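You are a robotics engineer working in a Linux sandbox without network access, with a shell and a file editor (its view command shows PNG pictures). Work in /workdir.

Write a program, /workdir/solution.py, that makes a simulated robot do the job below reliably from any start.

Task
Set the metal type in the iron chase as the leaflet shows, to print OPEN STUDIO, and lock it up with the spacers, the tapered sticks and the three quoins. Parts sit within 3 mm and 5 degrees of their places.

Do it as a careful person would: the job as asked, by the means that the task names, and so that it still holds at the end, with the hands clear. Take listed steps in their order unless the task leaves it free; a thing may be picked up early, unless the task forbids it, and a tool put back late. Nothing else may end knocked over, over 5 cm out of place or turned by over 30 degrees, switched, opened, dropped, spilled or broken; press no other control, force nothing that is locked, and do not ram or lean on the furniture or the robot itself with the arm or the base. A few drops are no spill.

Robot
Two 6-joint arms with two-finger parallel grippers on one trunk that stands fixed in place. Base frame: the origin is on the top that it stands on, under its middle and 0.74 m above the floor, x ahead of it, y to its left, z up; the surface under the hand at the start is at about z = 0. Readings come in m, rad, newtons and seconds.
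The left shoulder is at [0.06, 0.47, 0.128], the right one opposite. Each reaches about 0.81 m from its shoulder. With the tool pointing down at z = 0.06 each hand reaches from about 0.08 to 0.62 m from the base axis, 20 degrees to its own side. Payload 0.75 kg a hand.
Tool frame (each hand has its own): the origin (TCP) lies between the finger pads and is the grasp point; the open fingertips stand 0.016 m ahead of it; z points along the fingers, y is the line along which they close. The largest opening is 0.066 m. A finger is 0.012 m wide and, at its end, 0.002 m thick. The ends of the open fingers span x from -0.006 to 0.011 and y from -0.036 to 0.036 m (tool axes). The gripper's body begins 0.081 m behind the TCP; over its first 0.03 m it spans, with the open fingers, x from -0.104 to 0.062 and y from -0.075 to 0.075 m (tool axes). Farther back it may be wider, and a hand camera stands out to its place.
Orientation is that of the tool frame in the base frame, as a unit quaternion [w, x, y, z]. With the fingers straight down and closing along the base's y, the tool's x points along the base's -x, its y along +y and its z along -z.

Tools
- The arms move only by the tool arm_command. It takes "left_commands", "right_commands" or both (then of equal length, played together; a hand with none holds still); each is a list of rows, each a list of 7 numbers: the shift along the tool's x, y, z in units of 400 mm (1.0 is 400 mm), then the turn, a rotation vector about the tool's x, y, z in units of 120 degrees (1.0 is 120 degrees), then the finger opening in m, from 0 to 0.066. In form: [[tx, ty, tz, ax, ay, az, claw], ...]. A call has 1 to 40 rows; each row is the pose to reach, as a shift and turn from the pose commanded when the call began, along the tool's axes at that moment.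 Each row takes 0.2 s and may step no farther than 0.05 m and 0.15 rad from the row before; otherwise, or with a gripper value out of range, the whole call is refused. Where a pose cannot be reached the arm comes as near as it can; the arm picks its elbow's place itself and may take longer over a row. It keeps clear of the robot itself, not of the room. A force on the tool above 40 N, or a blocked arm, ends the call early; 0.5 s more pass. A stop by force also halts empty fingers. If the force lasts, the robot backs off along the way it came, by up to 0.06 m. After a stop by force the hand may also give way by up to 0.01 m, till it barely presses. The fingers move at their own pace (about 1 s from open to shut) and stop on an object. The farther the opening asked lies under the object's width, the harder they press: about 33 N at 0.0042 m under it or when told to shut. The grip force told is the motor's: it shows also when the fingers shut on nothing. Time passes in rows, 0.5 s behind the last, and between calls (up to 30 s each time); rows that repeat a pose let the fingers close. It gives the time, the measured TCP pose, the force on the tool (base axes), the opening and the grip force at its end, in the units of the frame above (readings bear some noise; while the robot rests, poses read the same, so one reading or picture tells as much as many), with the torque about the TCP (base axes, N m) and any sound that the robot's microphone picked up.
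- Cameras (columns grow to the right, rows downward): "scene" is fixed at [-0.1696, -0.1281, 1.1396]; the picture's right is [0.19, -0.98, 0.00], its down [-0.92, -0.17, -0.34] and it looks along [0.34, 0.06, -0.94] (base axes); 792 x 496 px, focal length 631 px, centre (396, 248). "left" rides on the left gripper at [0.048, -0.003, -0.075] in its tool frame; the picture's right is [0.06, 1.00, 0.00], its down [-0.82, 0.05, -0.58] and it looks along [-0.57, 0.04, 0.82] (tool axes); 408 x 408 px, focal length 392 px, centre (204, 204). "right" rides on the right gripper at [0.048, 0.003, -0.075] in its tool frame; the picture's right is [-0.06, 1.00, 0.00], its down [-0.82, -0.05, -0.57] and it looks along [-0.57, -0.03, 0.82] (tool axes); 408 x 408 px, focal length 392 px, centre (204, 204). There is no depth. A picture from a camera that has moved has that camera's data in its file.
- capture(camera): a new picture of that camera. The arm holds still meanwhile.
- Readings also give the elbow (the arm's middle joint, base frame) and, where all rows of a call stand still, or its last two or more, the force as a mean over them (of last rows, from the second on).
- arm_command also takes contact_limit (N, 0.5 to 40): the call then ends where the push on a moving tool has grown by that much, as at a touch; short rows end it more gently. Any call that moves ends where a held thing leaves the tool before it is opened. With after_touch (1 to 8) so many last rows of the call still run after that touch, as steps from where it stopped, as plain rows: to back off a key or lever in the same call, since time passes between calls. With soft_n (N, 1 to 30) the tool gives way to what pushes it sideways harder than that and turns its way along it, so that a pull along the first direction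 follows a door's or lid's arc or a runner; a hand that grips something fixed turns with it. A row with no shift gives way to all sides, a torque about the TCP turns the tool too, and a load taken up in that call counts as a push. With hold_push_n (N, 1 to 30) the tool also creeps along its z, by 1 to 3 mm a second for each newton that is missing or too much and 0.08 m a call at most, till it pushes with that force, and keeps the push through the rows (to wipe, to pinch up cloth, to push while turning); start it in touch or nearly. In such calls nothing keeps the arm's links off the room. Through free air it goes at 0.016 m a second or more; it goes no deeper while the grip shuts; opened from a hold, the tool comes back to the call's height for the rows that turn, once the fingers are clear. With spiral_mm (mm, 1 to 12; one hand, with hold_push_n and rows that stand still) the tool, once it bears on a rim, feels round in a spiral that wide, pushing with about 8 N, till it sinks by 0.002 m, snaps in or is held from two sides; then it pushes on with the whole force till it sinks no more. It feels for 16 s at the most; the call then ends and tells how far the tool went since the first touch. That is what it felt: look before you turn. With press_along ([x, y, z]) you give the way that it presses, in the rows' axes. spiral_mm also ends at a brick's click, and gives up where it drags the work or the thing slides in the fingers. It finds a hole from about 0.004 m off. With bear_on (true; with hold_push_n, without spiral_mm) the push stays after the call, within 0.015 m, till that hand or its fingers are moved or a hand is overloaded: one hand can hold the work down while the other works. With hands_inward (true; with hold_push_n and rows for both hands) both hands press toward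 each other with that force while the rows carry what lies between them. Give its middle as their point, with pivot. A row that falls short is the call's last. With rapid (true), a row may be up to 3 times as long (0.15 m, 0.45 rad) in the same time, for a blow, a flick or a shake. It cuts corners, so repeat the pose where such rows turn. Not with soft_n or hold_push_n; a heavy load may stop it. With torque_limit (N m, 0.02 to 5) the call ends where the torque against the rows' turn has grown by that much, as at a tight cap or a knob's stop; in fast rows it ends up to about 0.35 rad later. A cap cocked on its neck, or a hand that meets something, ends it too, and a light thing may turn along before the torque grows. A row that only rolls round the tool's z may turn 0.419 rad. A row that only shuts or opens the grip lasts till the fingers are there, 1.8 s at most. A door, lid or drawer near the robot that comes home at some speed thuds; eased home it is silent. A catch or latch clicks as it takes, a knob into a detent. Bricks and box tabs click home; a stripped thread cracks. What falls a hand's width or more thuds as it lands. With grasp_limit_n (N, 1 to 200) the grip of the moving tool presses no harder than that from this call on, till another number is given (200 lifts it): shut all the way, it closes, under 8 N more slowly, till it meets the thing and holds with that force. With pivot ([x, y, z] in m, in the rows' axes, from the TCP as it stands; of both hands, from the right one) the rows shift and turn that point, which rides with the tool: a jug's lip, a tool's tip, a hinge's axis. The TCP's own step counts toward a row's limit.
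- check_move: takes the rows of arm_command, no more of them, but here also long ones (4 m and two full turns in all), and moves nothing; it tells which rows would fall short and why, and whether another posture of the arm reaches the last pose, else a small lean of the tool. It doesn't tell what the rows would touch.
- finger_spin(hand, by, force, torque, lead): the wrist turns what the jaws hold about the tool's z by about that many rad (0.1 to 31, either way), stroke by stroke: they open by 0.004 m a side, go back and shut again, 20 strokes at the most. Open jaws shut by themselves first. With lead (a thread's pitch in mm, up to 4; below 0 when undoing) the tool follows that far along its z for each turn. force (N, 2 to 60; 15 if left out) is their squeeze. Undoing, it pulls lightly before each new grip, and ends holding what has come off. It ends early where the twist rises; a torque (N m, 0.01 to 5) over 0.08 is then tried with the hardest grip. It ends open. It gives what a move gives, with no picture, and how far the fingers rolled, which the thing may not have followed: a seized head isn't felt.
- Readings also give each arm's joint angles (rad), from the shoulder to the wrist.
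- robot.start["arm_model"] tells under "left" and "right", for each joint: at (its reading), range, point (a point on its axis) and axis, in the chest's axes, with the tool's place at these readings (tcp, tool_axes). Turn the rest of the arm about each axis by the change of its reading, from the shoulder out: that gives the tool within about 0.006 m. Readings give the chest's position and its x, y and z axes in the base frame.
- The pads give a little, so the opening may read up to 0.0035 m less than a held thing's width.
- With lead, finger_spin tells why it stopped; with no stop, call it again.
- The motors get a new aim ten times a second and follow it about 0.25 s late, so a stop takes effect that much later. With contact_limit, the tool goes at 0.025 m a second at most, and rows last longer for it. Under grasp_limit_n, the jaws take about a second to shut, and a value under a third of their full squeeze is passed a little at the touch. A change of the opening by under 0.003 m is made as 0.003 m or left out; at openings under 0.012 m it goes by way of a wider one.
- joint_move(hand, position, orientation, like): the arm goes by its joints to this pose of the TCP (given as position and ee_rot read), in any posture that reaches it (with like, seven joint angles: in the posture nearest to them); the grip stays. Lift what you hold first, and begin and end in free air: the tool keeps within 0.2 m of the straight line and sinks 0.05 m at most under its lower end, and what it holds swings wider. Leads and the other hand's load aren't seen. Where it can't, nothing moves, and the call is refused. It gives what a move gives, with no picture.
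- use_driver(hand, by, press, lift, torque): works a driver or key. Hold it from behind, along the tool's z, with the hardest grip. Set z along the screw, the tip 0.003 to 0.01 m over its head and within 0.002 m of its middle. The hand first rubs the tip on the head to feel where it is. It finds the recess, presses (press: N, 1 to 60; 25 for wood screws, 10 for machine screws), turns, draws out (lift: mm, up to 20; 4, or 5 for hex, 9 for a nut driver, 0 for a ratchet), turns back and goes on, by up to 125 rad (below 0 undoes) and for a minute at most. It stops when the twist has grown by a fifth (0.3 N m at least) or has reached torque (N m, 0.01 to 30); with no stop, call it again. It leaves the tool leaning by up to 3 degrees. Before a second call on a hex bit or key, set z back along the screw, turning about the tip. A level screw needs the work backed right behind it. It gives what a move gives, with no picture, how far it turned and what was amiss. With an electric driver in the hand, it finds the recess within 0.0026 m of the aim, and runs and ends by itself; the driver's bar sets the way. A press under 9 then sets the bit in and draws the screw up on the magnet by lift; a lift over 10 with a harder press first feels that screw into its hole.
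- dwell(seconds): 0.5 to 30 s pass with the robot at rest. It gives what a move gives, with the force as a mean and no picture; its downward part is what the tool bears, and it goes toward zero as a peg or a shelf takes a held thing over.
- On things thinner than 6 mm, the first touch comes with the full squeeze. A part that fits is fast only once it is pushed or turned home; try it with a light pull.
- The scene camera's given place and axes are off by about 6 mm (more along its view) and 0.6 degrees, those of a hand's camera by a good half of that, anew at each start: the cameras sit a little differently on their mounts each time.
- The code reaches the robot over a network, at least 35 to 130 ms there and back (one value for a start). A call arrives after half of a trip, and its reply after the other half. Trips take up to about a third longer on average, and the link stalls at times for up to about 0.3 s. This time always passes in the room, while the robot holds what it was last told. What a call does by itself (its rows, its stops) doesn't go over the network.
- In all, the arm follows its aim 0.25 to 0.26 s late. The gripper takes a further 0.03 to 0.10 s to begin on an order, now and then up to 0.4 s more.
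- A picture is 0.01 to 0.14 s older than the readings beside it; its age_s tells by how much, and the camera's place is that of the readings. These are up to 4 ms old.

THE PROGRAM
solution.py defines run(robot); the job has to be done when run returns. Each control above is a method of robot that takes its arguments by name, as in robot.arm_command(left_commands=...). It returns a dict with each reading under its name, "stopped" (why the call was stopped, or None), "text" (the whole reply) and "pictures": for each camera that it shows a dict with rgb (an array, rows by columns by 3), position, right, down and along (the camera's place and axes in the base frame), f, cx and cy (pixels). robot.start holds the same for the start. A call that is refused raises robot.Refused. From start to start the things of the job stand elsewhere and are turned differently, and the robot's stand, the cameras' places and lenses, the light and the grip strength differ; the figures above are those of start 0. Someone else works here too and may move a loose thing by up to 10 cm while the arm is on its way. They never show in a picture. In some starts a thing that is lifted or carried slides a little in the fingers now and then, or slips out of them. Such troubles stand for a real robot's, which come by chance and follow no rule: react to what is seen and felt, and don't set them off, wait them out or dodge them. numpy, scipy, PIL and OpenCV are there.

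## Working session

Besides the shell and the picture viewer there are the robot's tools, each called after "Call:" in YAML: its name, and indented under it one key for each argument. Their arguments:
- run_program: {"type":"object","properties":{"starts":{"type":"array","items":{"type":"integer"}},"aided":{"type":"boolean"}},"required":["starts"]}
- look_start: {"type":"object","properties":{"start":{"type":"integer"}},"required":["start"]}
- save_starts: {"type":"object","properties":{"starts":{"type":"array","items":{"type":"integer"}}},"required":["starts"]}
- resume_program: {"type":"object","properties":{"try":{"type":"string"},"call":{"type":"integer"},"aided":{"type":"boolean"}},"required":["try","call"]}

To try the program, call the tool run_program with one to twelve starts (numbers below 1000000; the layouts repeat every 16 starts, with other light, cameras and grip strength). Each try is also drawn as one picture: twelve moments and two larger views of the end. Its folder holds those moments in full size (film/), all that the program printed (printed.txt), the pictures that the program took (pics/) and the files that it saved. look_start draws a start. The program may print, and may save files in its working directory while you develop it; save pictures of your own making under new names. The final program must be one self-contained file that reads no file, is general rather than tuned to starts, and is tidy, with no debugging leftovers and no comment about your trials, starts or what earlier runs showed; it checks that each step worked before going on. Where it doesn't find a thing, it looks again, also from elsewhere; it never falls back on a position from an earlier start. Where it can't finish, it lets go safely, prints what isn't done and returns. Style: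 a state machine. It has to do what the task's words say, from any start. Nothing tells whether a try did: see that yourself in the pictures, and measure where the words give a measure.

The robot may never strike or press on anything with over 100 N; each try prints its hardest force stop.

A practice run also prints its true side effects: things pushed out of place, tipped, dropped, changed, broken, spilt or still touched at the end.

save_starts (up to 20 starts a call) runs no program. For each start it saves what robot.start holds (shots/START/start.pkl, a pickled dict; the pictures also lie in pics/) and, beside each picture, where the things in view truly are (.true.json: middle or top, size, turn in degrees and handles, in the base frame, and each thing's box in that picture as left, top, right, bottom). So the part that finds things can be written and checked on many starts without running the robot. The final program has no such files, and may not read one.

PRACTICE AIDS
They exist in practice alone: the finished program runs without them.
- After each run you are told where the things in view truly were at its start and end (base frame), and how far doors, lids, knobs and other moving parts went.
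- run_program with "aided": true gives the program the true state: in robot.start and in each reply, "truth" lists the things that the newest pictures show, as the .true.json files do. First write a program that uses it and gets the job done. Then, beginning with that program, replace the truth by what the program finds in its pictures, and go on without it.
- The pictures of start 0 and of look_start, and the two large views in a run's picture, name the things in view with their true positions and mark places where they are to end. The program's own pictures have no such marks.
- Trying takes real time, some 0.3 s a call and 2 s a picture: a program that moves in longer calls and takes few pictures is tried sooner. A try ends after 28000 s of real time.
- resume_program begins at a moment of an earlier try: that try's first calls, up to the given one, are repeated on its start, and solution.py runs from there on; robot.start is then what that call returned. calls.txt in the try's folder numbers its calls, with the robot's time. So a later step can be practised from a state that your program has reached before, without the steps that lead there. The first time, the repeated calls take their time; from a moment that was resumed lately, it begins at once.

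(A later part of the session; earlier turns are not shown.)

```bash
cd /workdir; cat src/70_bench.py
```

```text
# ---------------------------------------------------------------------------------------------
# The bench: what is known of the things on it, and how the arms get about and look at them
# ---------------------------------------------------------------------------------------------

TABLE_CELLS = at_height(grid(np.arange(-0.04, 0.67, 0.02), np.arange(-0.6, 0.57, 0.02)), 0.01)
# Heights, yaws and pitches of the survey's pictures: varied, so that they calibrate the arm well.
SURVEY_STANCES = [(0.21, 0, -10), (0.21, 50, 10), (0.2, 100, -15), (0.15, 145, 15), (0.21, 90, 15), (0.21, 30, -20),
                  (0.21, -20, 10), (0.2, -70, -15), (0.21, -110, 10), (0.15, -145, -10), (0.21, -60, -5),
                  (0.21, 0, -15), (0.11, 20, 20), (0.1, -10, -10)]


def coverage(arm, tools, points, border=22, steepness=40 * DEG):
    """Which of the points the hand's camera shows well from each of these tool poses."""
    cameras = tools @ arm.kinematics.mount
    pixels = arm.lens.pixels(carry(inverse(cameras), points))
    sight = cameras[..., None, :3, 3] - points
    steep = sight[..., 2] > np.cos(steepness) * norm(sight)
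    return steep & (sample(arm.lens.room(arm.kinematics.mount, WIDE_OPEN), pixels) > border)


class Bench:
    def __init__(self, robot):
        self.arms = [Arm(robot, 'left'), Arm(robot, 'right')]
        self.room = Room(self.arms)
        self.chase, self.parts = make_chase(), make_parts()
        self.set_parts = []
        self.parked = set()
        self.surveyed = False

    # What is known

    @property
    def lost(self):
        return [thing for thing in [self.chase] + self.parts if thing.lost]

    def known(self, *but):
        return [thing for thing in [self.chase] + self.parts
                if not thing.lost and thing not in but and not (self.chase.lost and self.in_chase(thing))]

    def solids(self, *but):
        return np.concatenate([self.room.solids] + [thing.solids for thing in self.known(*but)])

    def in_chase(self, part):
        """Whether a part stands upright on the chase's floor."""
        pose = inverse(self.chase.pose) @ part.pose
        return (np.abs(pose[:2, 3]) < BED / 2 * MM).all() and abs(pose[2, 3] - FLOOR) < 2 * MM and pose[2, 2] > 0.99

    def offsets(self, part, pose=None):
        """How far each corner of a part lies from its place, in the chase's axes."""
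        pose = inverse(self.chase.pose) @ (part.pose if pose is None else pose)
        return carry(pose - part.place, part.shape.corners[:4])[:, :2]

    def move_chase(self, pose):
        for part in filter(self.in_chase, self.parts):
            part.pose = pose @ inverse(self.chase.pose) @ part.pose
        self.chase.pose, self.chase.lost = pose, False

    def unset(self, part):
        self.set_parts = [other for other in self.set_parts if other is not part]

    # Getting about

    def other(self, arm):
        return self.arms[arm is self.arms[0]]

    def allows(self, arm, tool, opening):
        """Whether the robot lets a hand come down to this pose. It is asked only close to its own body."""
        if self.room.body_clearance(np.array([tool, raised(tool)])).min() > 0.045:
            return True
        self.park(self.other(arm))
        try:
            return arm.may_follow(np.r_[self.room.way(arm, arm.goal, raised(tool)), [tool]], opening)
        except (Trouble, arm.robot.Refused):
            return False

    def travel(self, arm, goal, opening=None, load=NO_LOAD):
        """Takes a hand through free air, after the other hand has got out of the way."""
        self.park(self.other(arm))
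        self.move(arm, goal, opening, load)

    def move(self, arm, goal, opening, load=NO_LOAD):
        self.parked.discard(arm)
        if not arm.aim_known:
            arm.fix_aim()
        arm.bias = np.zeros(6)
        poses = list(self.room.way(arm, arm.goal, goal, load))
        before = poses[-2] if len(poses) > 1 else arm.goal
        easing = before @ screw(unscrew(inverse(before) @ goal) * 0.8)
        stopped = arm.follow(poses[:-1] + [easing, goal, goal], opening)
        if stopped:
            raise Trouble(f'the {arm.hand} hand was stopped on its way: {stopped}')

    @staticmethod
    def parking(arm):
        return arm.kinematics.from_polar(np.array([-arm.side * 4 * DEG, 0.28, 0.2, 0, 0, 0]))

    def park(self, arm):
        if arm not in self.parked:
            self.move(arm, self.parking(arm), WIDE_OPEN)
            self.parked.add(arm)

    def look_from(self, arm, tool):
        self.travel(arm, tool, WIDE_OPEN)
        return arm.look()

    # Looking over the table

    def outlook(self, arm, worth, heights, yaws, pitches):
        """The tool pose that shows most of the table's cells by their worth, or None."""
        polar = grid(-arm.side * np.arange(-12, 110, 5) * DEG, np.arange(0.16, 0.62, 0.03), heights,
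                     np.multiply(yaws, DEG), np.multiply(pitches, DEG), [0])
        tools = arm.kinematics.from_polar(polar)
        free = arm.kinematics.reaches(tools) & (self.room.clearance(tools) > 0.035) & (arm.side * tools[:, 1, 3] > -0.06)
        gains = np.concatenate([coverage(arm, chunk, TABLE_CELLS[worth > 0]) @ worth[worth > 0]
                                for chunk in np.array_split(tools[free], free.sum() // 400 + 1)])
        effort = np.abs(polar[free] - arm.kinematics.polar(arm.goal)) @ (2, 5, 5, 1.5, 1.5, 1.5)
        return tools[free][np.argmax(gains / (12 + effort))] if gains.max(initial=0) > 2 else None

    def survey(self, arm):
        """Pictures of an arm's side of the table."""
        away = norm(TABLE_CELLS[:, :2] - arm.kinematics.shoulder[:2])
        worth = 1.0 * ((away < 0.62) & (away > 0.1) & (arm.side * TABLE_CELLS[:, 1] > -0.1))
        worth[self.room.distance(TABLE_CELLS) < 0] *= 0.4
        views = []
        for height, yaw, pitch in SURVEY_STANCES:
            tool = self.outlook(arm, worth + 0.02 * (worth > 0), [height], [yaw], [pitch])
            if tool is not None:
                views.append(self.look_from(arm, tool))
                worth[coverage(arm, tool, TABLE_CELLS)] *= 0.25
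        arm.wood = wood_chroma(views)
        return views

    def scan(self, wanted):
        """Pictures that together show these cells of the table."""
        worth, views = 1.0 * (wanted & (self.room.distance(TABLE_CELLS) > 0.01)), []
        for arm in sorted(self.arms, key=lambda arm: -arm.side * (worth @ TABLE_CELLS[:, 1])):
            for _ in range(14):
                tool = self.outlook(arm, worth, [0.16], range(-135, 136, 45), [-30, -10, 15])
                if tool is None:
                    break
                views.append(self.look_from(arm, tool))
                worth[coverage(arm, tool, TABLE_CELLS, 40)] = 0
        return views

    def find(self, views, area):
        """Finds the lost things that stand upright in an area. The chase comes first: its walls look like sticks."""
        if self.chase.lost:
            for pose in search([self.chase], views, area, self.solids(), 6).values():
                self.move_chase(pose)
        if not self.chase.lost:
            wanted = [part for part in self.lost if not part.dropped]
            for part, pose in search(wanted, views, area, self.solids()).items():
                part.lay(pose)

    # Looking closely

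    def stance(self, arm, points, lowest_tips, eyes=()):
        """The cost and the tool pose of an arm's best view of some points, from a side other than these eyes'."""
        middle = points.mean(0)
        yaw, pitch, roll, distance, angle = grid(np.arange(-180, 180, 20) * DEG, span(40, 10) * DEG,
                                                 span(25, 25) * DEG if eyes else [0], [0.16, 0.2, 0.24],
                                                 np.array([17, 24]) * DEG).T
        tools = tool_pose(0, 0, 0, yaw, pitch, roll)
        target = arm.kinematics.mount[:3, 3] + distance[:, None] * np.c_[-np.sin(angle), 0 * angle, np.cos(angle)]
        tools[:, :3, 3] = middle - np.einsum('nij,nj->ni', tools[:, :3, :3], target)
        sight = ((tools @ arm.kinematics.mount)[:, :3, 3] - middle) / distance[:, None]
        effort = np.abs(arm.kinematics.joints(tools) - arm.wanted) @ (1, 1, 1, 0.5, 0.5, 0.5)
        costs = (self.room.strain(arm, tools) + 10 * (1 - coverage(arm, tools, points, 18, 55 * DEG).mean(1))
                 + 12 * (1 - sight[:, 2]) + 6 * distance + np.nan_to_num(effort) / (1 + len(eyes))
                 + sum(8 * np.exp(-(norm(sight - unit(eye - middle)) / 0.45) ** 2) for eye in eyes))
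        costs[((tools @ FINGERTIPS)[:, 2, 3] < lowest_tips) | (self.room.body_clearance(tools) < 0.04)] = np.inf
        return costs.min(), tools[costs.argmin()]

    def close_up(self, part, first_choice):
        """A near picture of a part, by this arm if it can take one."""
        points = carry(part.pose, part.shape.rim(part.shape.radius / 3, part.shape.height))
        for arm in (first_choice, self.other(first_choice)):
            cost, tool = self.stance(arm, points, FREE_HEIGHT)
            if cost < 9:
                return self.look_from(arm, tool)
        raise Trouble(f'the {part.name} cannot be seen from near')

    def look_round(self, spot):
        """Pictures of a spot from three sides."""
        cells = grid(span(0.06, 0.02), span(0.06, 0.02))
        points, views = at_height(spot[:2] + cells[norm(cells) < 0.065], 0.015), []
        for _ in range(3):
            stances = [(*self.stance(arm, points, 0.07, [view.eye for view in views]), arm) for arm in self.arms]
            cost, tool, arm = min(stances, key=lambda stance: stance[0])
            if np.isfinite(cost):
                views.append(self.look_from(arm, tool))
        return views

    # Measuring

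    def measure_chase(self, views, near):
        """Fits the chase together with the parts that are set in it, so that it is truest near a point."""
        anchor = shift(*near - self.chase.pose[:3, 3]) @ self.chase.pose
        wires = [self.chase.shape.wire]
        for part in self.set_parts:
            wire = part.shape.wire.moved(part.place)
            wires.append(replace(wire, weights=wire.weights * wire.on_mark) if part.shape.marks else wire)
        inside = inverse(anchor) @ self.chase.pose
        fit = fit_wire(joined(wires).moved(inside), anchor, views, self.solids(self.chase, *self.set_parts),
                       np.array([2.5 * MM, 2.5 * MM, 0, 0, 0, DEG]), np.r_[2 * MM, 2 * MM, 0.6 * MM, np.radians([0.2, 0.2, 0.7])])
        note('chase', fit, anchor)
        if fit.score > 0.5 and fit.shown > 10:
            self.move_chase(level(*fit.pose[:2, 3], yaw_of(fit.pose), near[2]) @ inside)
        return fit

    def measure(self, part, views):
        """Fits a part near where it should be. Gives the fit, and how sure it is of the part, from 0 to 1."""
        solids = self.solids(part)
        fit = fit_flat(part.shape, part.pose, views, solids, 5 * MM)
        colour = colour_match(part, fit.pose, views, solids)
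        note(part.name, fit, part.pose, colour)
        return fit, fit.score * min(1, 0.6 + colour)

    def update(self, part, view):
        """Brings a part's pose up to date. False if it does not show where it should be."""
        fit, sure = self.measure(part, [view])
        if sure > 0.5:
            part.pose = fit.pose
        return sure > 0.5

    def review(self, views, spot):
        """Checks the things that the views show well. Those that are gone from where they were are lost."""
        if self.chase in self.known() and gap_to(spot, self.chase.solids) < 0.03:
            fit = self.measure_chase(views, spot)
            self.chase.lost = fit.score < 0.4 and fit.shown > 30
        for part in self.known(self.chase):
            points = carry(part.pose, part.shape.face_points(part.shape.facing(part.pose, UP)))
            showing = [view for view in views if np.mean((sample(view.room, view.pixels(points)) > 6)
                                                         & ~hidden(points, view.eye, self.solids(part))) > 0.7]
            if showing and norm(points - spot).min() < 0.09:
                fit, sure = self.measure(part, showing)
                stray = norm(self.offsets(part, fit.pose)).max() > 3 * MM
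                if sure < 0.35 or (sure > 0.5 and stray):
                    self.unset(part)
                if sure > 0.5 and part not in self.set_parts:
                    part.pose = fit.pose
                part.lost = sure < 0.35

    def locate_lost(self, views, spot):
        for part in [part for part in self.lost if part is not self.chase and not self.chase.lost]:
            known = joined([thing.shape.wire.moved(thing.pose) for thing in self.known()])
            fit = locate(part, spot, views, known, self.solids())
            if fit:
                part.lay(fit.pose)

    def examine(self, spot):
        """Looks at a spot from all sides, and brings what is known of the things there up to date."""
        spot = at_height(spot[:2], 0.02)
        views = self.look_round(spot)
        if views:
            self.locate_lost(views, spot)
            lost = self.lost
            self.review(views, spot)
            if self.lost != lost:
                self.locate_lost(views, spot)
```

```bash
cd /workdir; cat src/80_job.py
```

```text
# ---------------------------------------------------------------------------------------------
# The state machine. Each state is a method that returns the next one
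# ---------------------------------------------------------------------------------------------

@dataclass
class Step:
    """A part to be brought home. A quoin is tightened in several steps, each leaving less slack."""
    part: Part
    slack: float = 0.0
    pushes: list = field(default_factory=lambda: [0, 0])
    troubles: int = 0


class Job:
    # How far a part may lag behind its goal, by the number of pushes that it has had.
    LAGS = np.array([0.9, 0.9, 2.0, 2.0, 2.6, 2.6]) * MM
    QUOIN_LAGS = np.array([-0.8, -0.6, -0.3, 0.5, 1.5, 2.6]) * MM
    LOOSE, SNUG = np.inf, 3 * MM
    MOST_TROUBLES = 7

    def __init__(self, robot):
        self.bench = bench = Bench(robot)
        self.failures = (Trouble, robot.Refused)
        quoins = [part for part in bench.parts if part.wedge]
        # All quoins go in before any is tight, or the first would pinch the type with gaps left in it.
        self.steps = [Step(part, self.LOOSE if part.wedge else 0.0) for part in bench.parts]
        self.steps += [Step(quoin, slack) for slack in (self.SNUG, 0.0) for quoin in quoins]
        self.step = self.steps[0]
        self.arm, self.trip, self.holding = bench.arms[0], None, False
        self.doubtful_spot = None
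        self.proofs = 0
        self.giving_up = False

    @property
    def part(self):
        return self.step.part

    def run(self, state):
        while state:
            try:
                state = state()
            except self.failures as trouble:
                print(f'Trouble: {trouble}.')
                self.step.troubles += 1
                self.giving_up |= self.step.troubles >= self.MOST_TROUBLES
                state = self.recover if self.step.troubles < self.MOST_TROUBLES + 2 else self.finish

    # Finding things

    def survey(self):
        """Calibrates the arms, and finds the leaflet, the chase and the parts."""
        bench = self.bench
        views = [view for arm in bench.arms for view in bench.survey(arm)]
        matches = calibrate(bench.arms, views)
        note('matches', matches)
        for arm in bench.arms:
            if sum(count > 10 for view, count in zip(views, matches) if view.arm is arm) < 6:
                raise Trouble(f'the {arm.hand} arm could not be calibrated')
        for look_more in (False, True):
            if look_more and (bench.lost or not bench.room.leaflet_found):
                views += bench.scan(~np.any([coverage(view.arm, view.tool, TABLE_CELLS, 40) for view in views], 0))
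            if not bench.room.leaflet_found:
                bench.room.set_leaflet(find_leaflet(views))
            bench.find(views, TABLE)
        bench.surveyed = True
        return self.choose

    def seek(self):
        """Looks for a lost thing: first round about where it was, then all over the table."""
        bench, thing = self.bench, self.bench.lost[0]
        for reach in (0.14, 1.0):
            area = np.clip(thing.pose[:2, 3] + np.array([[-reach], [reach]]) * 1.3, *TABLE)
            views = bench.scan(norm(TABLE_CELLS - thing.pose[:3, 3]) < reach)
            bench.find(views, TABLE if thing is bench.chase else area)
            if thing.lost and thing is not bench.chase:
                bed = carry(bench.chase.pose, at_height(grid(span(0.04, 0.04), span(0.06, 0.06))[::2], 0))
                spots = suspects(thing, views, area, bench.room, bench.solids())
                for spot in spots + [spot for spot in bed if norm(spot - thing.pose[:3, 3]) < reach]:
                    if thing.lost:
                        bench.examine(spot)
            if not thing.lost:
                return self.choose
        self.step.troubles += 2
        raise Trouble(f'the {thing.name} is nowhere to be seen')

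    def examine(self):
        """Looks from all sides at the spot where something went amiss."""
        spot, self.doubtful_spot = self.doubtful_spot, None
        self.bench.examine(spot)
        return self.choose

    def choose(self):
        """Takes up the next step of the leaflet, and decides what its part needs."""
        bench = self.bench
        if self.giving_up:
            return self.finish
        if not bench.surveyed:
            return self.survey
        if self.doubtful_spot is not None:
            return self.examine
        if bench.lost:
            return self.seek
        waiting = [step.part for step in self.steps]
        self.steps[:0] = [Step(part, troubles=self.step.troubles + 1) for part in bench.parts
                          if part not in bench.set_parts + waiting]
        if not self.steps:
            return self.prove
        self.step = self.steps[0]
        if self.in_lane(self.part):
            return self.inspect
        self.trip = (plan_carry if self.part.upright else plan_hand_over)(bench, self.part)
        self.arm, self.part.pose = self.trip.arm, self.trip.pose
        note('plan', self.part.name, self.trip)
        return self.pick

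    def in_lane(self, part):
        """Whether a part lies where pushes can bring it home."""
        bench = self.bench
        if not bench.in_chase(part):
            return False
        if part.reversible and abs(yaw_of(inverse(bench.chase.pose) @ part.pose)) > np.pi / 2:
            part.pose = part.pose @ HALF_TURN
        askew = abs(yaw_of(inverse(bench.chase.pose) @ part.pose))
        return askew < 15 * DEG and norm(set_backs(part)[:, :2] - bench.offsets(part).mean(0)).min() < 6 * MM

    # Carrying

    def pick(self):
        """Measures the part from just above it, and grips it."""
        bench, arm, part, grasp = self.bench, self.arm, self.part, self.trip.grasp
        up = part.shape.ground(part.pose)[:3, 2]
        view = bench.look_from(arm, raised(part.pose @ grasp.hold, max(0.055, part.top + 0.02), up))
        if not bench.update(part, view):
            raise Trouble(f'the {part.name} is not where it was')
        opening = pick_opening(grasp, part.pose, bench.solids(part))
        if opening is None or np.isinf(grasp.strain(bench, arm, part.pose)):
            raise Trouble(f'the {part.name} cannot be gripped as planned')
        tool = part.pose @ grasp.hold
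        arm.glide(raised(tool, max(0.037, part.top + 6 * MM), up), opening=opening)
        arm.trim(1.2 * MM)
        if not arm.descend(tool):
            raise Trouble(f'the fingers met something over the {part.name}')
        arm.trim(1.5 * MM, 1.5 * MM)
        arm.grip(0)
        note('grip', arm, float(grasp.width))
        # A spacer is nearly as high as it is wide. After a fall only the grip tells surely how it lies.
        other_width = np.sort(part.shape.size)[:2].sum() - grasp.width
        rolled = part.plain and part.dropped and abs(arm.width + PAD_GIVE - other_width) < abs(arm.width + PAD_GIVE - grasp.width)
        if not arm.holds(grasp.width):
            arm.grip(opening)
            raise Trouble(f'the {part.name} was not gripped')
        if rolled:
            arm.grip(opening)
            arm.rise(max(FREE_HEIGHT, part.top + 0.01))
            quarter = turn(int(np.argmax(part.shape.size)), np.pi / 2)
            part.lay(part.pose @ shift(*part.shape.middle) @ quarter @ shift(*-part.shape.middle))
            self.step.troubles += 1
            return self.choose
        held = inverse(arm.pose) @ part.pose
        held[1, 3] = inverse(grasp.hold)[1, 3]
        self.trip.grasp, self.holding = replace(grasp, hold=inverse(held)), True
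        return self.lift

    def check_grip(self):
        if not self.arm.holds(self.trip.grasp.width):
            raise Trouble(f'the {self.part.name} has slipped')

    def lift(self):
        arm, part, grasp = self.arm, self.part, self.trip.grasp
        arm.rise((grasp.carrying(part.pose) @ FINGERTIPS)[2, 3])
        self.check_grip()
        return self.bring if self.trip.meeting is None else self.hand_over

    def hand_over(self):
        """Passes a tumbled part to the other hand, which takes it from above its top."""
        bench, giver, trip = self.bench, self.arm, self.trip
        taker, take = bench.other(giver), trip.take_over
        bench.travel(giver, trip.meeting @ trip.grasp.hold, load=trip.grasp.load)
        giver.trim(1.5 * MM, 1.5 * MM)
        tool = giver.pose @ inverse(trip.grasp.hold) @ take.hold
        self.check_grip()
        bench.move(taker, tool @ STAND_OFF, take.width + HAND_OVER_SPARE)
        taker.glide(tool @ shift(z=-0.03))
        taker.trim(1.2 * MM, 1.2 * MM)
        note('meet', giver, taker)
        taken = False
        if not taker.glide(tool, contact_limit=35):
            taker.grip(0)
            taken = taker.holds(take.width)
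        note('taken', taken, giver, taker, float(take.width))
        leaving, width = (giver, trip.grasp.width) if taken else (taker, take.width)
        leaving.grip(width + HAND_OVER_SPARE)
        if taken:
            self.arm, self.trip = taker, Trip(taker, take, trip.meeting, 0)
        leaving.glide(leaving.goal @ STAND_OFF)
        if not taken:
            raise Trouble(f'the {self.part.name} could not be handed over')
        self.check_grip()
        self.trip.stage = nearest_stage(bench, taker, self.part, take)
        return self.bring

    def bring(self):
        """Carries the part over its goal, and looks whether it has slid in the fingers."""
        bench, arm, part, grasp, stage = self.bench, self.arm, self.part, self.trip.grasp, self.trip.stage
        bench.travel(arm, grasp.carrying(landing(bench, part, grasp).drop if stage is None else stage), load=grasp.load)
        self.check_grip()
        view = arm.look()
        closing = np.abs(grasp.hold[:3, 1]).round()
        reach = np.r_[(1 - closing) * 5 * MM, closing * min(8 * MM / part.shape.radius, 14 * DEG)]
        expected = view.tool @ inverse(grasp.hold)
        fit = fit_wire(part.shape.wire, expected, [view], NO_SOLIDS, reach, np.r_[[MM] * 3, DEG, DEG, 2 * DEG] + reach / 4)
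        note('held', fit, expected, arm)
        slid = unscrew(inverse(expected) @ fit.pose)[:3] * (1 - closing)
        if fit.score > 0.45 and norm(slid) > 3.5 * MM:
            self.trip.grasp = replace(grasp, hold=shift(*-slid) @ grasp.hold)
        part.pose = view.tool @ inverse(self.trip.grasp.hold)
        if stage is None:
            bench.measure_chase([view], (bench.chase.pose @ part.place)[:3, 3])
        return self.put_down

    def put_down(self):
        """Lowers the part where it has room, slides it toward its place and lets it go."""
        bench, arm, part, grasp, stage = self.bench, self.arm, self.part, self.trip.grasp, self.trip.stage
        spot = landing(bench, part, grasp) if stage is None else Landing(stage, stage)
        note('room', float(spot.room / MM), float(np.degrees(yaw_of(inverse(spot.rest) @ spot.drop))))
        arm.glide(shift(z=Room.TALLEST_PART - CARRY_HEIGHT) @ grasp.carrying(spot.drop))
        arm.trim(0.9 * MM)
        self.check_grip()
        note('over', arm)
        down = arm.descend(shift(z=2 * MM) @ spot.drop @ grasp.hold)
        note('down', arm)
        self.check_grip()
        if down:
            slide = (spot.rest - spot.drop)[:3, 3]
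            beyond = slide / max(norm(slide), MM) * 1.5 * MM * (part.wedge is None)
            arm.glide(shift(*beyond + 1.5 * MM * UP) @ spot.rest @ grasp.hold, step=5 * MM)
        elif stage is None:
            raise Trouble(f'the {part.name} met something on its way down')
        arm.grip(grasp.width + LET_GO)
        self.holding, part.pose = False, spot.rest
        arm.rise(max(FREE_HEIGHT, part.top + 0.01))
        if not down:
            raise Trouble(f'the {part.name} did not come down on the bare table')
        return self.inspect if stage is None else self.choose

    # Bringing a part home

    def inspect(self):
        """Measures the part in the chase."""
        bench, part = self.bench, self.part
        view = bench.close_up(part, self.arm)
        self.arm, self.trip = view.arm, None
        if bench.measure_chase([view], part.pose[:3, 3]).score < 0.4:
            raise Trouble('the chase is not where it was')
        if not bench.update(part, view):
            raise Trouble(f'the {part.name} does not show in the chase')
        note('offset', bench.offsets(part))
        return self.judge if self.in_lane(part) else self.choose

    def lags(self):
        """How far the part still lies behind its goal down the page and to the right, less what is allowed."""
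        step, offsets = self.step, self.bench.offsets(self.part)
        counts = np.minimum(step.pushes, len(self.LAGS) - 1)
        if not step.part.wedge:
            return offsets.max(0) - self.LAGS[counts]
        allowed = self.LAGS[counts] + step.slack + MM if step.slack else self.QUOIN_LAGS[counts]
        return np.where(np.array(step.part.wedge) > 0, offsets.mean(0) - allowed, -1.0)

    def judge(self):
        """Ends the step if its part is home."""
        bench, step, part = self.bench, self.step, self.part
        if self.lags().max() > 0:
            return self.push
        self.steps.pop(0)
        if not step.slack:
            part.pose = part.pose if part.wedge else bench.chase.pose @ part.place
            bench.set_parts.append(part)
        return self.choose

    def push(self):
        """Pushes the part with the shut fingers, the way in which it lags most."""
        bench, step, part = self.bench, self.step, self.part
        axis = int(np.argmax(self.lags()))
        step.pushes[axis] += 1
        if step.pushes[axis] > len(self.LAGS):
            raise Trouble(f'the {part.name} does not go home')
        way, aside = -bench.chase.pose[:3, axis], -bench.chase.pose[:3, 1 - axis]
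        goal = bench.chase.pose @ shift(*np.multiply(part.wedge or (0, 0), step.slack)) @ part.place
        plans = [plan_push(bench, arm, part, way, goal) for arm in bench.arms]
        push = min(filter(None, plans), key=lambda push: push.cost + 2 * (push.arm is not self.arm), default=None)
        if push is None:
            step.pushes[axis] = max(step.pushes[axis], len(self.LAGS) - 1)
            if self.lags()[axis] > 0:
                raise Trouble(f'no room to push the {part.name}')
            return self.judge
        arm = self.arm = push.arm
        note('push', axis, push)
        bench.travel(arm, raised(push.start, 0.04), 0)
        arm.trim(0.9 * MM)
        behind = arm.descend(push.start)
        note('behind', arm)
        if not behind:
            raise Trouble(f'the fingers met something behind the {part.name}')
        # The arm is soft: it presses by aiming beyond the goal. A short side is also wiped into its corner.
        beyond = 1.5 * MM * step.pushes[axis] * way
        if not part.wedge:
            beyond += 3.5 * MM * way + 2.5 * MM * aside * (part.shape.size[1 - axis] < 0.05)
        arm.glide(shift(*beyond) @ push.end, step=4 * MM)
        reached = (arm.pose @ FINGERTIPS - push.end @ FINGERTIPS)[:3, 3] @ way
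        note('pushed', arm, float(-reached / MM))
        part.pose = shift(*(push.end - push.touch)[:3, 3] + way * min(0, reached + MM)) @ part.pose
        arm.glide(shift(*way * (reached - 3 * MM)) @ push.end)
        arm.rise()
        return self.inspect

    def prove(self):
        """Looks over the locked forme. A part that has strayed is taken up again."""
        bench = self.bench
        self.proofs += 1
        for spot in carry(bench.chase.pose, np.array([(0, -0.045, 0.02), (0, 0.045, 0.02)])):
            bench.examine(spot)
        return self.choose if len(bench.set_parts) < len(bench.parts) and self.proofs < 3 else self.finish

    # When something goes wrong

    def recover(self):
        """Gets the hand clear. A part that it still holds goes back on the table."""
        bench, arm, part, trip = self.bench, self.arm, self.part, self.trip
        if self.holding:
            part.pose = arm.pose @ inverse(trip.grasp.hold)
            if arm.width < 4 * MM:
                self.holding, part.lost, part.dropped = False, True, True
        if trip and not part.lost:
            part.mishaps.append((trip.arm, trip.grasp.hold))
        if self.doubtful_spot is None and bench.surveyed:
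            self.doubtful_spot = part.pose[:3, 3]
        if max(self.step.pushes) > len(self.LAGS):
            self.step.pushes = [0, 0]
        arm.rise(0.07)
        if not self.holding:
            self.trip = None
            return self.choose
        grasp = replace(trip.grasp, width=arm.width + PAD_GIVE)
        self.trip = Trip(arm, grasp, part.pose, 0, nearest_stage(bench, arm, part, grasp))
        return self.bring

    def finish(self):
        """Lets go of anything still held, clears the hands and tells what is not done."""
        bench, arm = self.bench, self.arm
        try:
            if self.holding:
                arm.descend(shift(z=6 * MM - (arm.goal @ FINGERTIPS)[2, 3]) @ arm.goal)
                arm.grip(min(arm.width + 2 * LET_GO, WIDE_OPEN))
            arm.rise(0.07)
            for arm in (arm, bench.other(arm)):
                bench.park(arm)
        except self.failures as trouble:
            print(f'The hands are not clear: {trouble}.')
        undone = [part.name for part in bench.parts if part not in bench.set_parts]
        print('Not done: ' + ', '.join(undone) + '.' if undone else 'The forme is set and locked up.')


def run(robot):
    job = Job(robot)
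    job.run(job.choose)
```

```bash
cd /workdir; cat src/75_plan.py
```

```text
# ---------------------------------------------------------------------------------------------
# Planning grasps, and the trips on which parts are carried
# ---------------------------------------------------------------------------------------------

LET_GO = 4.5 * MM
ROOMY = 3.5 * MM
CARRY_HEIGHT = 0.046


def nearby(solids, points, distance):
    return solids[plane_gaps(points, solids).max(-1).min(0) < distance]


def finger_gap(tool, opening, solids):
    points = carry(tool, finger_points(opening))
    return min(gap_to(points, solids).min(), points[:, 2].min() + MM)


@dataclass
class Grasp:
    """A way to hold a part: the tool's pose in the part's frame, and the width between the fingers.

    The rest is the part's pose on a level table with the hand coming from above.
    """
    shape: Shape
    rest: np.ndarray
    hold: np.ndarray
    width: float
    cost: float

    @property
    def load(self):
        """Balls of the tool frame that hold the part."""
        return np.c_[carry(inverse(self.hold), self.shape.spine(7)), np.full(7, 0.016)]

    def carrying(self, pose):
        """The tool's pose with the part lifted from this pose to the height at which it is carried."""
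        return shift(z=CARRY_HEIGHT - carry(pose, self.shape.corners)[..., 2].min(-1)) @ pose @ self.hold

    def strain(self, bench, arm, pose):
        return np.maximum(bench.room.strain(arm, pose @ self.hold), bench.room.strain(arm, self.carrying(pose)))


def grasps(shape, face=Shape.BOTTOM, rolls=(0,), offsets=(0, -0.12, 0.12), heights=(0, 2.5 * MM)):
    """Grasps on a shape that lies on this face: across each pair of opposite sides, and leaning along them."""
    rest, found = shape.rests[face], []
    planes, corners = shape.box @ inverse(rest), carry(rest, shape.corners)
    bottom = max(5.5 * MM, corners[:, 2].max() - 18 * MM)
    for pair in [pair for pair in Shape.OPPOSITE_FACES if face not in pair]:
        for sides in (planes[list(pair)], planes[list(pair[::-1])]):
            axes = frame(sides[0, :3] - sides[1, :3], UP)
            along, across = axes[:3, 0], axes[:3, 1]
            for offset in offsets:
                point = at_height(carry(rest, shape.middle[None])[0, :2], 0) + offset * np.ptp(corners @ along) * along
                near, far = -plane_gaps(point + bottom * UP, sides) / (sides[:, :3] @ across)
                on_glyph = shape.relief > 0 and Shape.TOP in pair
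                for lean, roll, higher in grid(span(40, 10) * DEG, rolls, heights) if near - far < 0.045 else ():
                    height = bottom + higher + 5 * MM * abs(np.sin(lean)) + (near - far) / 2 * abs(np.sin(roll))
                    tool = (shift(*point + across * ((near + far) / 2 + on_glyph * sides[0, :3] @ rest[:3, 2] * shape.relief / 2)
                                  + height * UP) @ axes @ turn(0, roll) @ tool_pose(0, 0, 0, 0, lean) @ inverse(FINGERTIPS))
                    found.append(Grasp(shape, rest, inverse(rest) @ tool, near - far + on_glyph * shape.relief,
                                       (lean / (22 * DEG)) ** 2 + 5 * abs(offset) + 300 * higher + 6 * on_glyph))
    return found


def pick_opening(grasp, pose, solids):
    """How wide the fingers can be open around a part that lies at this pose, or None."""
    for spare in (16 * MM, 11 * MM, 7 * MM):
        if finger_gap(pose @ grasp.hold, grasp.width + spare, solids) > 2 * MM:
            return grasp.width + spare
    return None


def set_backs(part):
    """The shifts from its place at which a part may be put down, to be pushed home from there."""
    if part.wedge is None:
        return at_height(grid(np.arange(24) * MM, np.arange(24) * MM), 0)
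    return at_height(np.outer(np.arange(64) * MM, part.wedge), 0)


@dataclass
class Landing:
    """Where a part is lowered, with how much room round it, and where it is then slid to and let go."""
    drop: np.ndarray
    rest: np.ndarray
    room: float = ROOMY
    cost: float = 0.0


def landing(bench, part, grasp):
    """The best landing in the chase for a part that is held so."""
    place, backs = bench.chase.pose @ part.place, set_backs(part)
    shifts, lengths = backs @ place[:3, :3].T, np.abs(backs).sum(1)
    shut, opened = (carry(grasp.hold, finger_points(grasp.width + extra)) for extra in (0, LET_GO))
    low, rim = shut[:, 2] < Room.TALLEST_PART - FLOOR, part.shape.rim(3 * MM, part.shape.height / 2)
    solids = nearby(bench.solids(part), carry(place, np.r_[opened[low], rim]), norm(shifts).max() + 8 * MM)

    def gaps(pose, points):
        points = carry(pose, points)
        return np.array([gap_to(points + step, solids).min() for step in shifts])

    part_gaps, options = gaps(place, rim), []
    # A long bar may find more room if it comes down a little askew.
    for yaw in np.radians([0, -2, 2, -4, 4]):
        askew = place @ turn(2, yaw)
        rooms = np.minimum(np.minimum(gaps(askew, shut[low]), gaps(askew, rim) if yaw else part_gaps), ROOMY)
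        merits = rooms - 0.02 * lengths - abs(yaw) * 0.1 * MM / DEG
        options.append((merits.max(), merits.argmax(), rooms[merits.argmax()], askew))
        if options[-1][2] > ROOMY - 0.5 * MM or part.shape.radius < 0.04:
            break
    _, drop, room, askew = max(options, key=lambda option: option[0])
    nearer = (np.abs(backs) <= np.abs(backs[drop])).all(1) & (part_gaps > min(-1.5 * MM, part_gaps[drop] - MM))
    nearer &= (part.wedge is None) | (lengths > 9 * MM)
    rest = np.argmin(np.where(nearer, lengths + 20 * np.maximum(0, 0.8 * MM - gaps(place, opened[low])), np.inf))
    cost = lengths[rest] / (0.014 if part.wedge is None else 0.05) + (ROOMY - room) / MM
    return Landing(shift(*shifts[drop]) @ askew, shift(*shifts[rest]) @ place, room, cost)


@dataclass
class Trip:
    """One trip of a part from its pose: into the chase, to a stage on the table, or to a meeting in the air.

    At a meeting the other hand takes the part over, with the grasp that lets it stand upright.
    """
    arm: Arm
    grasp: Grasp
    pose: np.ndarray
    cost: float
    stage: np.ndarray = None
    meeting: np.ndarray = None
    take_over: Grasp = None

    def allowed(self, bench, pose):
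        return bench.allows(self.arm, pose @ self.grasp.hold, self.grasp.width + 12 * MM)


def bad_luck(part, arm, grasp):
    """A cost for each time that much the same grasp has gone wrong."""
    return 2.5 * sum(arm is tried and norm(unscrew(inverse(hold) @ grasp.hold)[3:]) < 15 * DEG
                     for tried, hold in part.mishaps)


def ways_to_pick(bench, part, **options):
    solids, ways = nearby(bench.solids(part), part.pose[None, :3, 3], 0.15), []
    face = part.shape.facing(part.pose, -UP)
    for pose in [part.pose] + [part.pose @ HALF_TURN] * (part.reversible and part.upright):
        choice = grasps(part.shape, face, **options)
        tools, lifted = (np.array([grasp.hold for grasp in choice]), np.array([grasp.carrying(pose) for grasp in choice]))
        strains = [np.maximum(bench.room.strain(arm, pose @ tools), bench.room.strain(arm, lifted)) for arm in bench.arms]
        for grasp, costs in zip(choice, np.transpose(strains)):
            opening = np.isfinite(costs).any() and pick_opening(grasp, pose, solids)
            ways += [Trip(arm, grasp, pose, cost + (grasp.width + 16 * MM - opening) / (9 * MM) + bad_luck(part, arm, grasp))
                     for arm, cost in zip(bench.arms, costs) if opening and np.isfinite(cost)]
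    return ways


def awkward_picks(bench, part):
    """Yields ever more awkward ways to pick a part that lies close to something."""
    yield ways_to_pick(bench, part, offsets=(0, -0.25, 0.25), heights=(2.5 * MM, 5 * MM))
    for roll in np.radians([10, 20, 30, 40]):
        yield ways_to_pick(bench, part, rolls=(-roll, roll))


def plan_carry(bench, part):
    """The best way to bring an upright part to the chase: directly if that goes well, else by way of a stage."""
    place, picks, landings = bench.chase.pose @ part.place, ways_to_pick(bench, part), {}

    def best_endings(ways, count):
        """The cheapest of these ways to hold the part with which it can be put into the chase."""
        ways = [(way.cost + way.grasp.cost + way.grasp.strain(bench, way.arm, place), way) for way in ways]
        endings = []
        for cost, way in sorted(ways, key=lambda item: item[0]):
            if np.isinf(cost) or (len(endings) >= count and cost + 0.5 > endings[count - 1].cost):
                break
            key = way.grasp.hold.tobytes()
            if key not in landings:
                landings[key] = landing(bench, part, way.grasp)
            spot = landings[key]
            if spot.room > 1.5 * MM and way.allowed(bench, way.pose) and way.allowed(bench, spot.drop):
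                endings = sorted(endings + [replace(way, cost=cost + spot.cost)], key=lambda way: way.cost)
        return endings[:count]

    direct = best_endings(picks, 1)
    if direct and direct[0].cost < 4.5:
        return direct[0]
    holds = [Trip(arm, grasp, place, bad_luck(part, arm, grasp)) for arm in bench.arms for grasp in grasps(part.shape)]
    endings = best_endings(holds, 4)
    endings += best_endings([way for way in holds if endings and way.arm is not endings[0].arm], 3)
    for ways in itertools.chain([picks], awkward_picks(bench, part)):
        staged = plan_stage(bench, part, ways, endings)
        options = direct + ([replace(staged, cost=staged.cost + 2.5)] if staged else [])
        if options:
            return min(options, key=lambda way: way.cost)
    raise Trouble(f'no way to bring the {part.name} to its place')


def free_poses(bench, part, rest=np.eye(4)):
    """Poses on the table with room all round the part."""
    x, y, yaw = grid(np.arange(0.06, 0.6, 0.015), np.arange(-0.42, 0.42, 0.015), np.arange(-180, 180, 30) * DEG).T
    cells, solids = at_height(grid(np.arange(200) * 0.004 - 0.1, np.arange(300) * 0.004 - 0.6), 5 * MM), bench.solids(part)
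    gaps = np.array([np.minimum(gap_to(row, solids), bench.room.distance(row) - 0.03) for row in np.split(cells, 200)])
    poses = level(x, y, yaw) @ rest
    rims = carry(poses, part.shape.rim(15 * MM, part.shape.height / 2))
    return poses[sample(np.float32(gaps), (rims[..., 1::-1] - (-0.6, -0.1)) / 0.004).min(1) > 0.02]


def nearest_stage(bench, arm, part, grasp):
    """The nearest free spot of the table on which a part in the hand can be put down."""
    stages = free_poses(bench, part, grasp.rest)
    moves = np.abs(arm.kinematics.joints(stages @ grasp.hold) - arm.joints).sum(1)
    costs = grasp.strain(bench, arm, stages) + np.nan_to_num(moves) + 4 * norm(stages[:, :2, 3] - bench.chase.pose[:2, 3])
    costs[bench.room.body_clearance(stages @ grasp.hold) < 0.045] = np.inf
    if np.isinf(costs.min(initial=np.inf)):
        raise Trouble(f'no free spot for the {part.name}')
    return stages[costs.argmin()]


def plan_stage(bench, part, picks, endings):
    """The best first trip to a free spot of the table from which one of the endings can pick the part."""
    if not picks or not endings:
        return None
    stages = free_poses(bench, part)
    onward = np.min([way.cost + way.grasp.strain(bench, way.arm, stages) for way in endings], 0)
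    stages, onward = stages[np.isfinite(onward)], onward[np.isfinite(onward)]
    options = []
    for arm in bench.arms if len(stages) else []:
        own = sorted([way for way in picks if way.arm is arm], key=lambda way: way.cost + way.grasp.cost)
        for way in own[:4] + own[4::max(3, len(own) // 16)]:
            costs = (way.cost + way.grasp.cost / 2 + way.grasp.strain(bench, arm, stages) + onward
                     + 2 * norm(stages[:, :2, 3] - bench.chase.pose[:2, 3]))
            options.append(replace(way, cost=costs.min(), stage=stages[costs.argmin()]))
    return next((way for way in sorted(options, key=lambda way: way.cost)
                 if np.isfinite(way.cost) and way.allowed(bench, way.pose) and way.allowed(bench, way.stage)), None)


# ---------------------------------------------------------------------------------------------
# Planning a hand-over, which sets a tumbled part upright
# ---------------------------------------------------------------------------------------------

HAND_OVER_SPARE = 14 * MM
STAND_OFF = shift(z=-0.06)


def hands_gap(first, second):
    """The least gap between two hands on one part, as each in turn opens and backs off."""
    gaps = []
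    for staying, leaving in ((first, second), (second, first)):
        poses = inverse(staying.hold) @ leaving.hold @ shift(z=-np.arange(0, 0.031, 0.006))
        opening = leaving.width + HAND_OVER_SPARE
        apart = norm(carry(poses[0], BODY_BALLS[:, :3])[:, None] - HAND_BALLS[:, :3]) - BODY_BALLS[:, 3:] - HAND_BALLS[:, 3]
        gaps += [apart.min() - 8 * MM, gap_to(carry(poses, finger_points(opening)), finger_solids(staying.width)).min(),
                 gap_to(carry(inverse(poses), finger_points(staying.width)), finger_solids(opening)).min()]
    return min(gaps)


def plan_meeting(bench, way, take_over):
    """The cost and the part's pose of the best meeting of two hands in the air."""
    hands = [(way.arm, way.grasp.hold), (bench.other(way.arm), take_over.hold)]
    pointing = [hold[:3, 2] for _, hold in hands]
    facing = inverse(frame(way.arm.side * (pointing[1] - pointing[0]), 0.01 - pointing[0] - pointing[1]))
    yaw, pitch, roll = grid(span(60, 15) * DEG, span(45, 15) * DEG, span(20, 10) * DEG).T
    places = shift(*grid([0.22, 0.28, 0.34], [-0.08, 0, 0.08], [0.1, 0.13, 0.16]).T)
    poses = (places[:, None] @ turn(2, yaw) @ turn(1, pitch) @ turn(0, roll) @ facing).reshape(-1, 4, 4)
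    poses = poses[np.all([arm.kinematics.reaches(poses @ hold) for arm, hold in hands], 0)]
    costs = 15 * poses[:, 2, 3] + 1e3 * np.maximum(0, 0.055 - carry(poses, way.grasp.shape.corners)[..., 2].min(-1))
    for arm, hold in hands:
        tools = poses @ hold
        costs += (np.maximum(bench.room.strain(arm, tools), bench.room.strain(arm, tools @ STAND_OFF))
                  + 3 * (1 + tools[:, 2, 2]) ** 2 + 1e3 * np.maximum(0, 0.05 - lowest(tools, HAND_BALLS)))
        costs[bench.room.body_clearance(tools @ STAND_OFF) < 0.045] = np.inf
    for number in [number for number in np.argsort(costs)[:4] if np.isfinite(costs[number])]:
        try:
            bench.room.way(way.arm, way.grasp.carrying(way.pose), poses[number] @ way.grasp.hold, way.grasp.load)
            for arm, hold in hands:
                bench.room.way(arm, bench.parking(arm), poses[number] @ hold @ STAND_OFF)
            return costs[number], poses[number]
        except Trouble:
            continue
    return np.inf, None


def plan_hand_over(bench, part):
    """The best way to pick a tumbled part and to hand it to the other arm."""
    offsets = (0, -0.12, 0.12, -0.25, 0.25)
    takes = grasps(part.shape, offsets=offsets, heights=(-MM,))
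    for picks in itertools.chain([ways_to_pick(bench, part, offsets=offsets)], awkward_picks(bench, part)):
        pairs = [(way.cost + (way.grasp.cost + take.cost) / 3 + 4 * max(0, -way.grasp.hold[:3, 2] @ take.hold[:3, 2]), way, take)
                 for way in picks for take in takes]
        options, tries = [], 0
        for cost, way, take in sorted(pairs, key=lambda pair: pair[0])[:6000]:
            gap = hands_gap(way.grasp, take)
            if gap > 4 * MM and way.allowed(bench, way.pose):
                meeting_cost, meeting = plan_meeting(bench, way, take)
                if meeting is not None:
                    options.append(replace(way, meeting=meeting, take_over=take,
                                           cost=cost + meeting_cost + max(0, 10 * MM - gap) / (2 * MM)))
                tries += 1
            if len(options) == 24 or tries == 200:
                break
        if options:
            return min(options, key=lambda way: way.cost)
    raise Trouble(f'no way to set the {part.name} upright')


# ---------------------------------------------------------------------------------------------
# Planning pushes
# ---------------------------------------------------------------------------------------------

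@dataclass
class Push:
    """A stroke of the shut fingers: it starts behind a part, and at its end the part is at its goal."""
    arm: Arm
    start: np.ndarray
    touch: np.ndarray
    end: np.ndarray
    cost: float


def pushing_tools(tippiness):
    """Tool poses (and their costs) that push along x with one side of the shut fingers, tips at the origin."""
    for yaw, flare in np.radians([(0, 20), (90, 24), (180, 11), (270, 24)]):
        for slope, roll in grid([flare, flare / 2, -3 * DEG], span(30, 15) * DEG):
            tool = turn(1, slope) @ turn(0, roll) @ turn(1, -flare) @ tool_pose(0, 0, 0, yaw) @ inverse(FINGERTIPS)
            yield tool, 8 * (1 + tool[2, 2]) + tippiness * max(slope, 0) / (20 * DEG) + abs(roll)


def plan_push(bench, arm, part, way, goal):
    """The best stroke that takes a part to a goal, bearing on the side of it that faces away from way."""
    shape, middle = part.shape, carry(part.pose, part.shape.middle[None])[0]
    axes = level(*middle[:2], np.arctan2(way[1], way[0]), FLOOR)
    homing = goal @ inverse(part.pose)
    back = part.solids[0, shape.facing(part.pose, -way)]
    length, width, _ = np.ptp(carry(inverse(axes) @ part.pose, shape.corners), axis=0)
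    lagging_end = np.clip(-yaw_of(homing) * width / (10 * MM), -0.3, 0.3)
    solids = nearby(bench.solids(part), middle[None], shape.radius + 0.1)
    fingers, options = finger_points(0), []
    for tool, cost in pushing_tools((shape.height / length) ** 2):
        points = carry(tool, fingers)
        for height, off_middle in grid([4.5 * MM, 8 * MM], span(0.3, 0.1)):
            lift = height - points[:, 2].min()
            low = points[points[:, 2] + lift < shape.height + 0.7 * MM]
            front = low[low[:, 0] > low[:, 0].max() - 0.5 * MM]
            placed = axes @ shift(0, off_middle * width - front[:, 1].mean(), lift)
            touch = shift(*way * (plane_gaps(carry(placed, low), back) / -(back[:3] @ way)).min()) @ placed @ tool
            forward, aside, _ = ((homing - np.eye(4)) @ touch @ FINGERTIPS)[:3, 3] @ axes[:3, :3]
            end = shift(*axes[:3, :3] @ (forward, np.clip(aside, -3 * MM, 3 * MM), 0)) @ touch
            options += [Push(arm, shift(*-way * run_up) @ touch, touch, end,
                             cost + 200 * height + (6 + 40 * width) * abs(off_middle - lagging_end) + extra)
                        for run_up, extra in ((4.5 * MM, 0), (2.5 * MM, 0.6), (1 * MM, 1.2))]
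    starts, ends = np.array([push.start for push in options]), np.array([push.end for push in options])
    strains = np.max([bench.room.strain(arm, tools) for tools in (starts, ends, raised(starts), raised(ends))], 0)
    options = [replace(push, cost=push.cost + strain) for push, strain in zip(options, strains) if np.isfinite(strain)]
    best = None
    for push in sorted(options, key=lambda push: push.cost):
        if best and push.cost > best.cost:
            break
        gap = min(finger_gap(tool, 0, solids) for tool in (push.start, push.end))
        cost = push.cost + max(0, 2 * MM - gap) / MM
        if gap > 0 and (not best or cost < best.cost) and bench.allows(arm, push.start, 0):
            best = replace(push, cost=cost)
    return best
```

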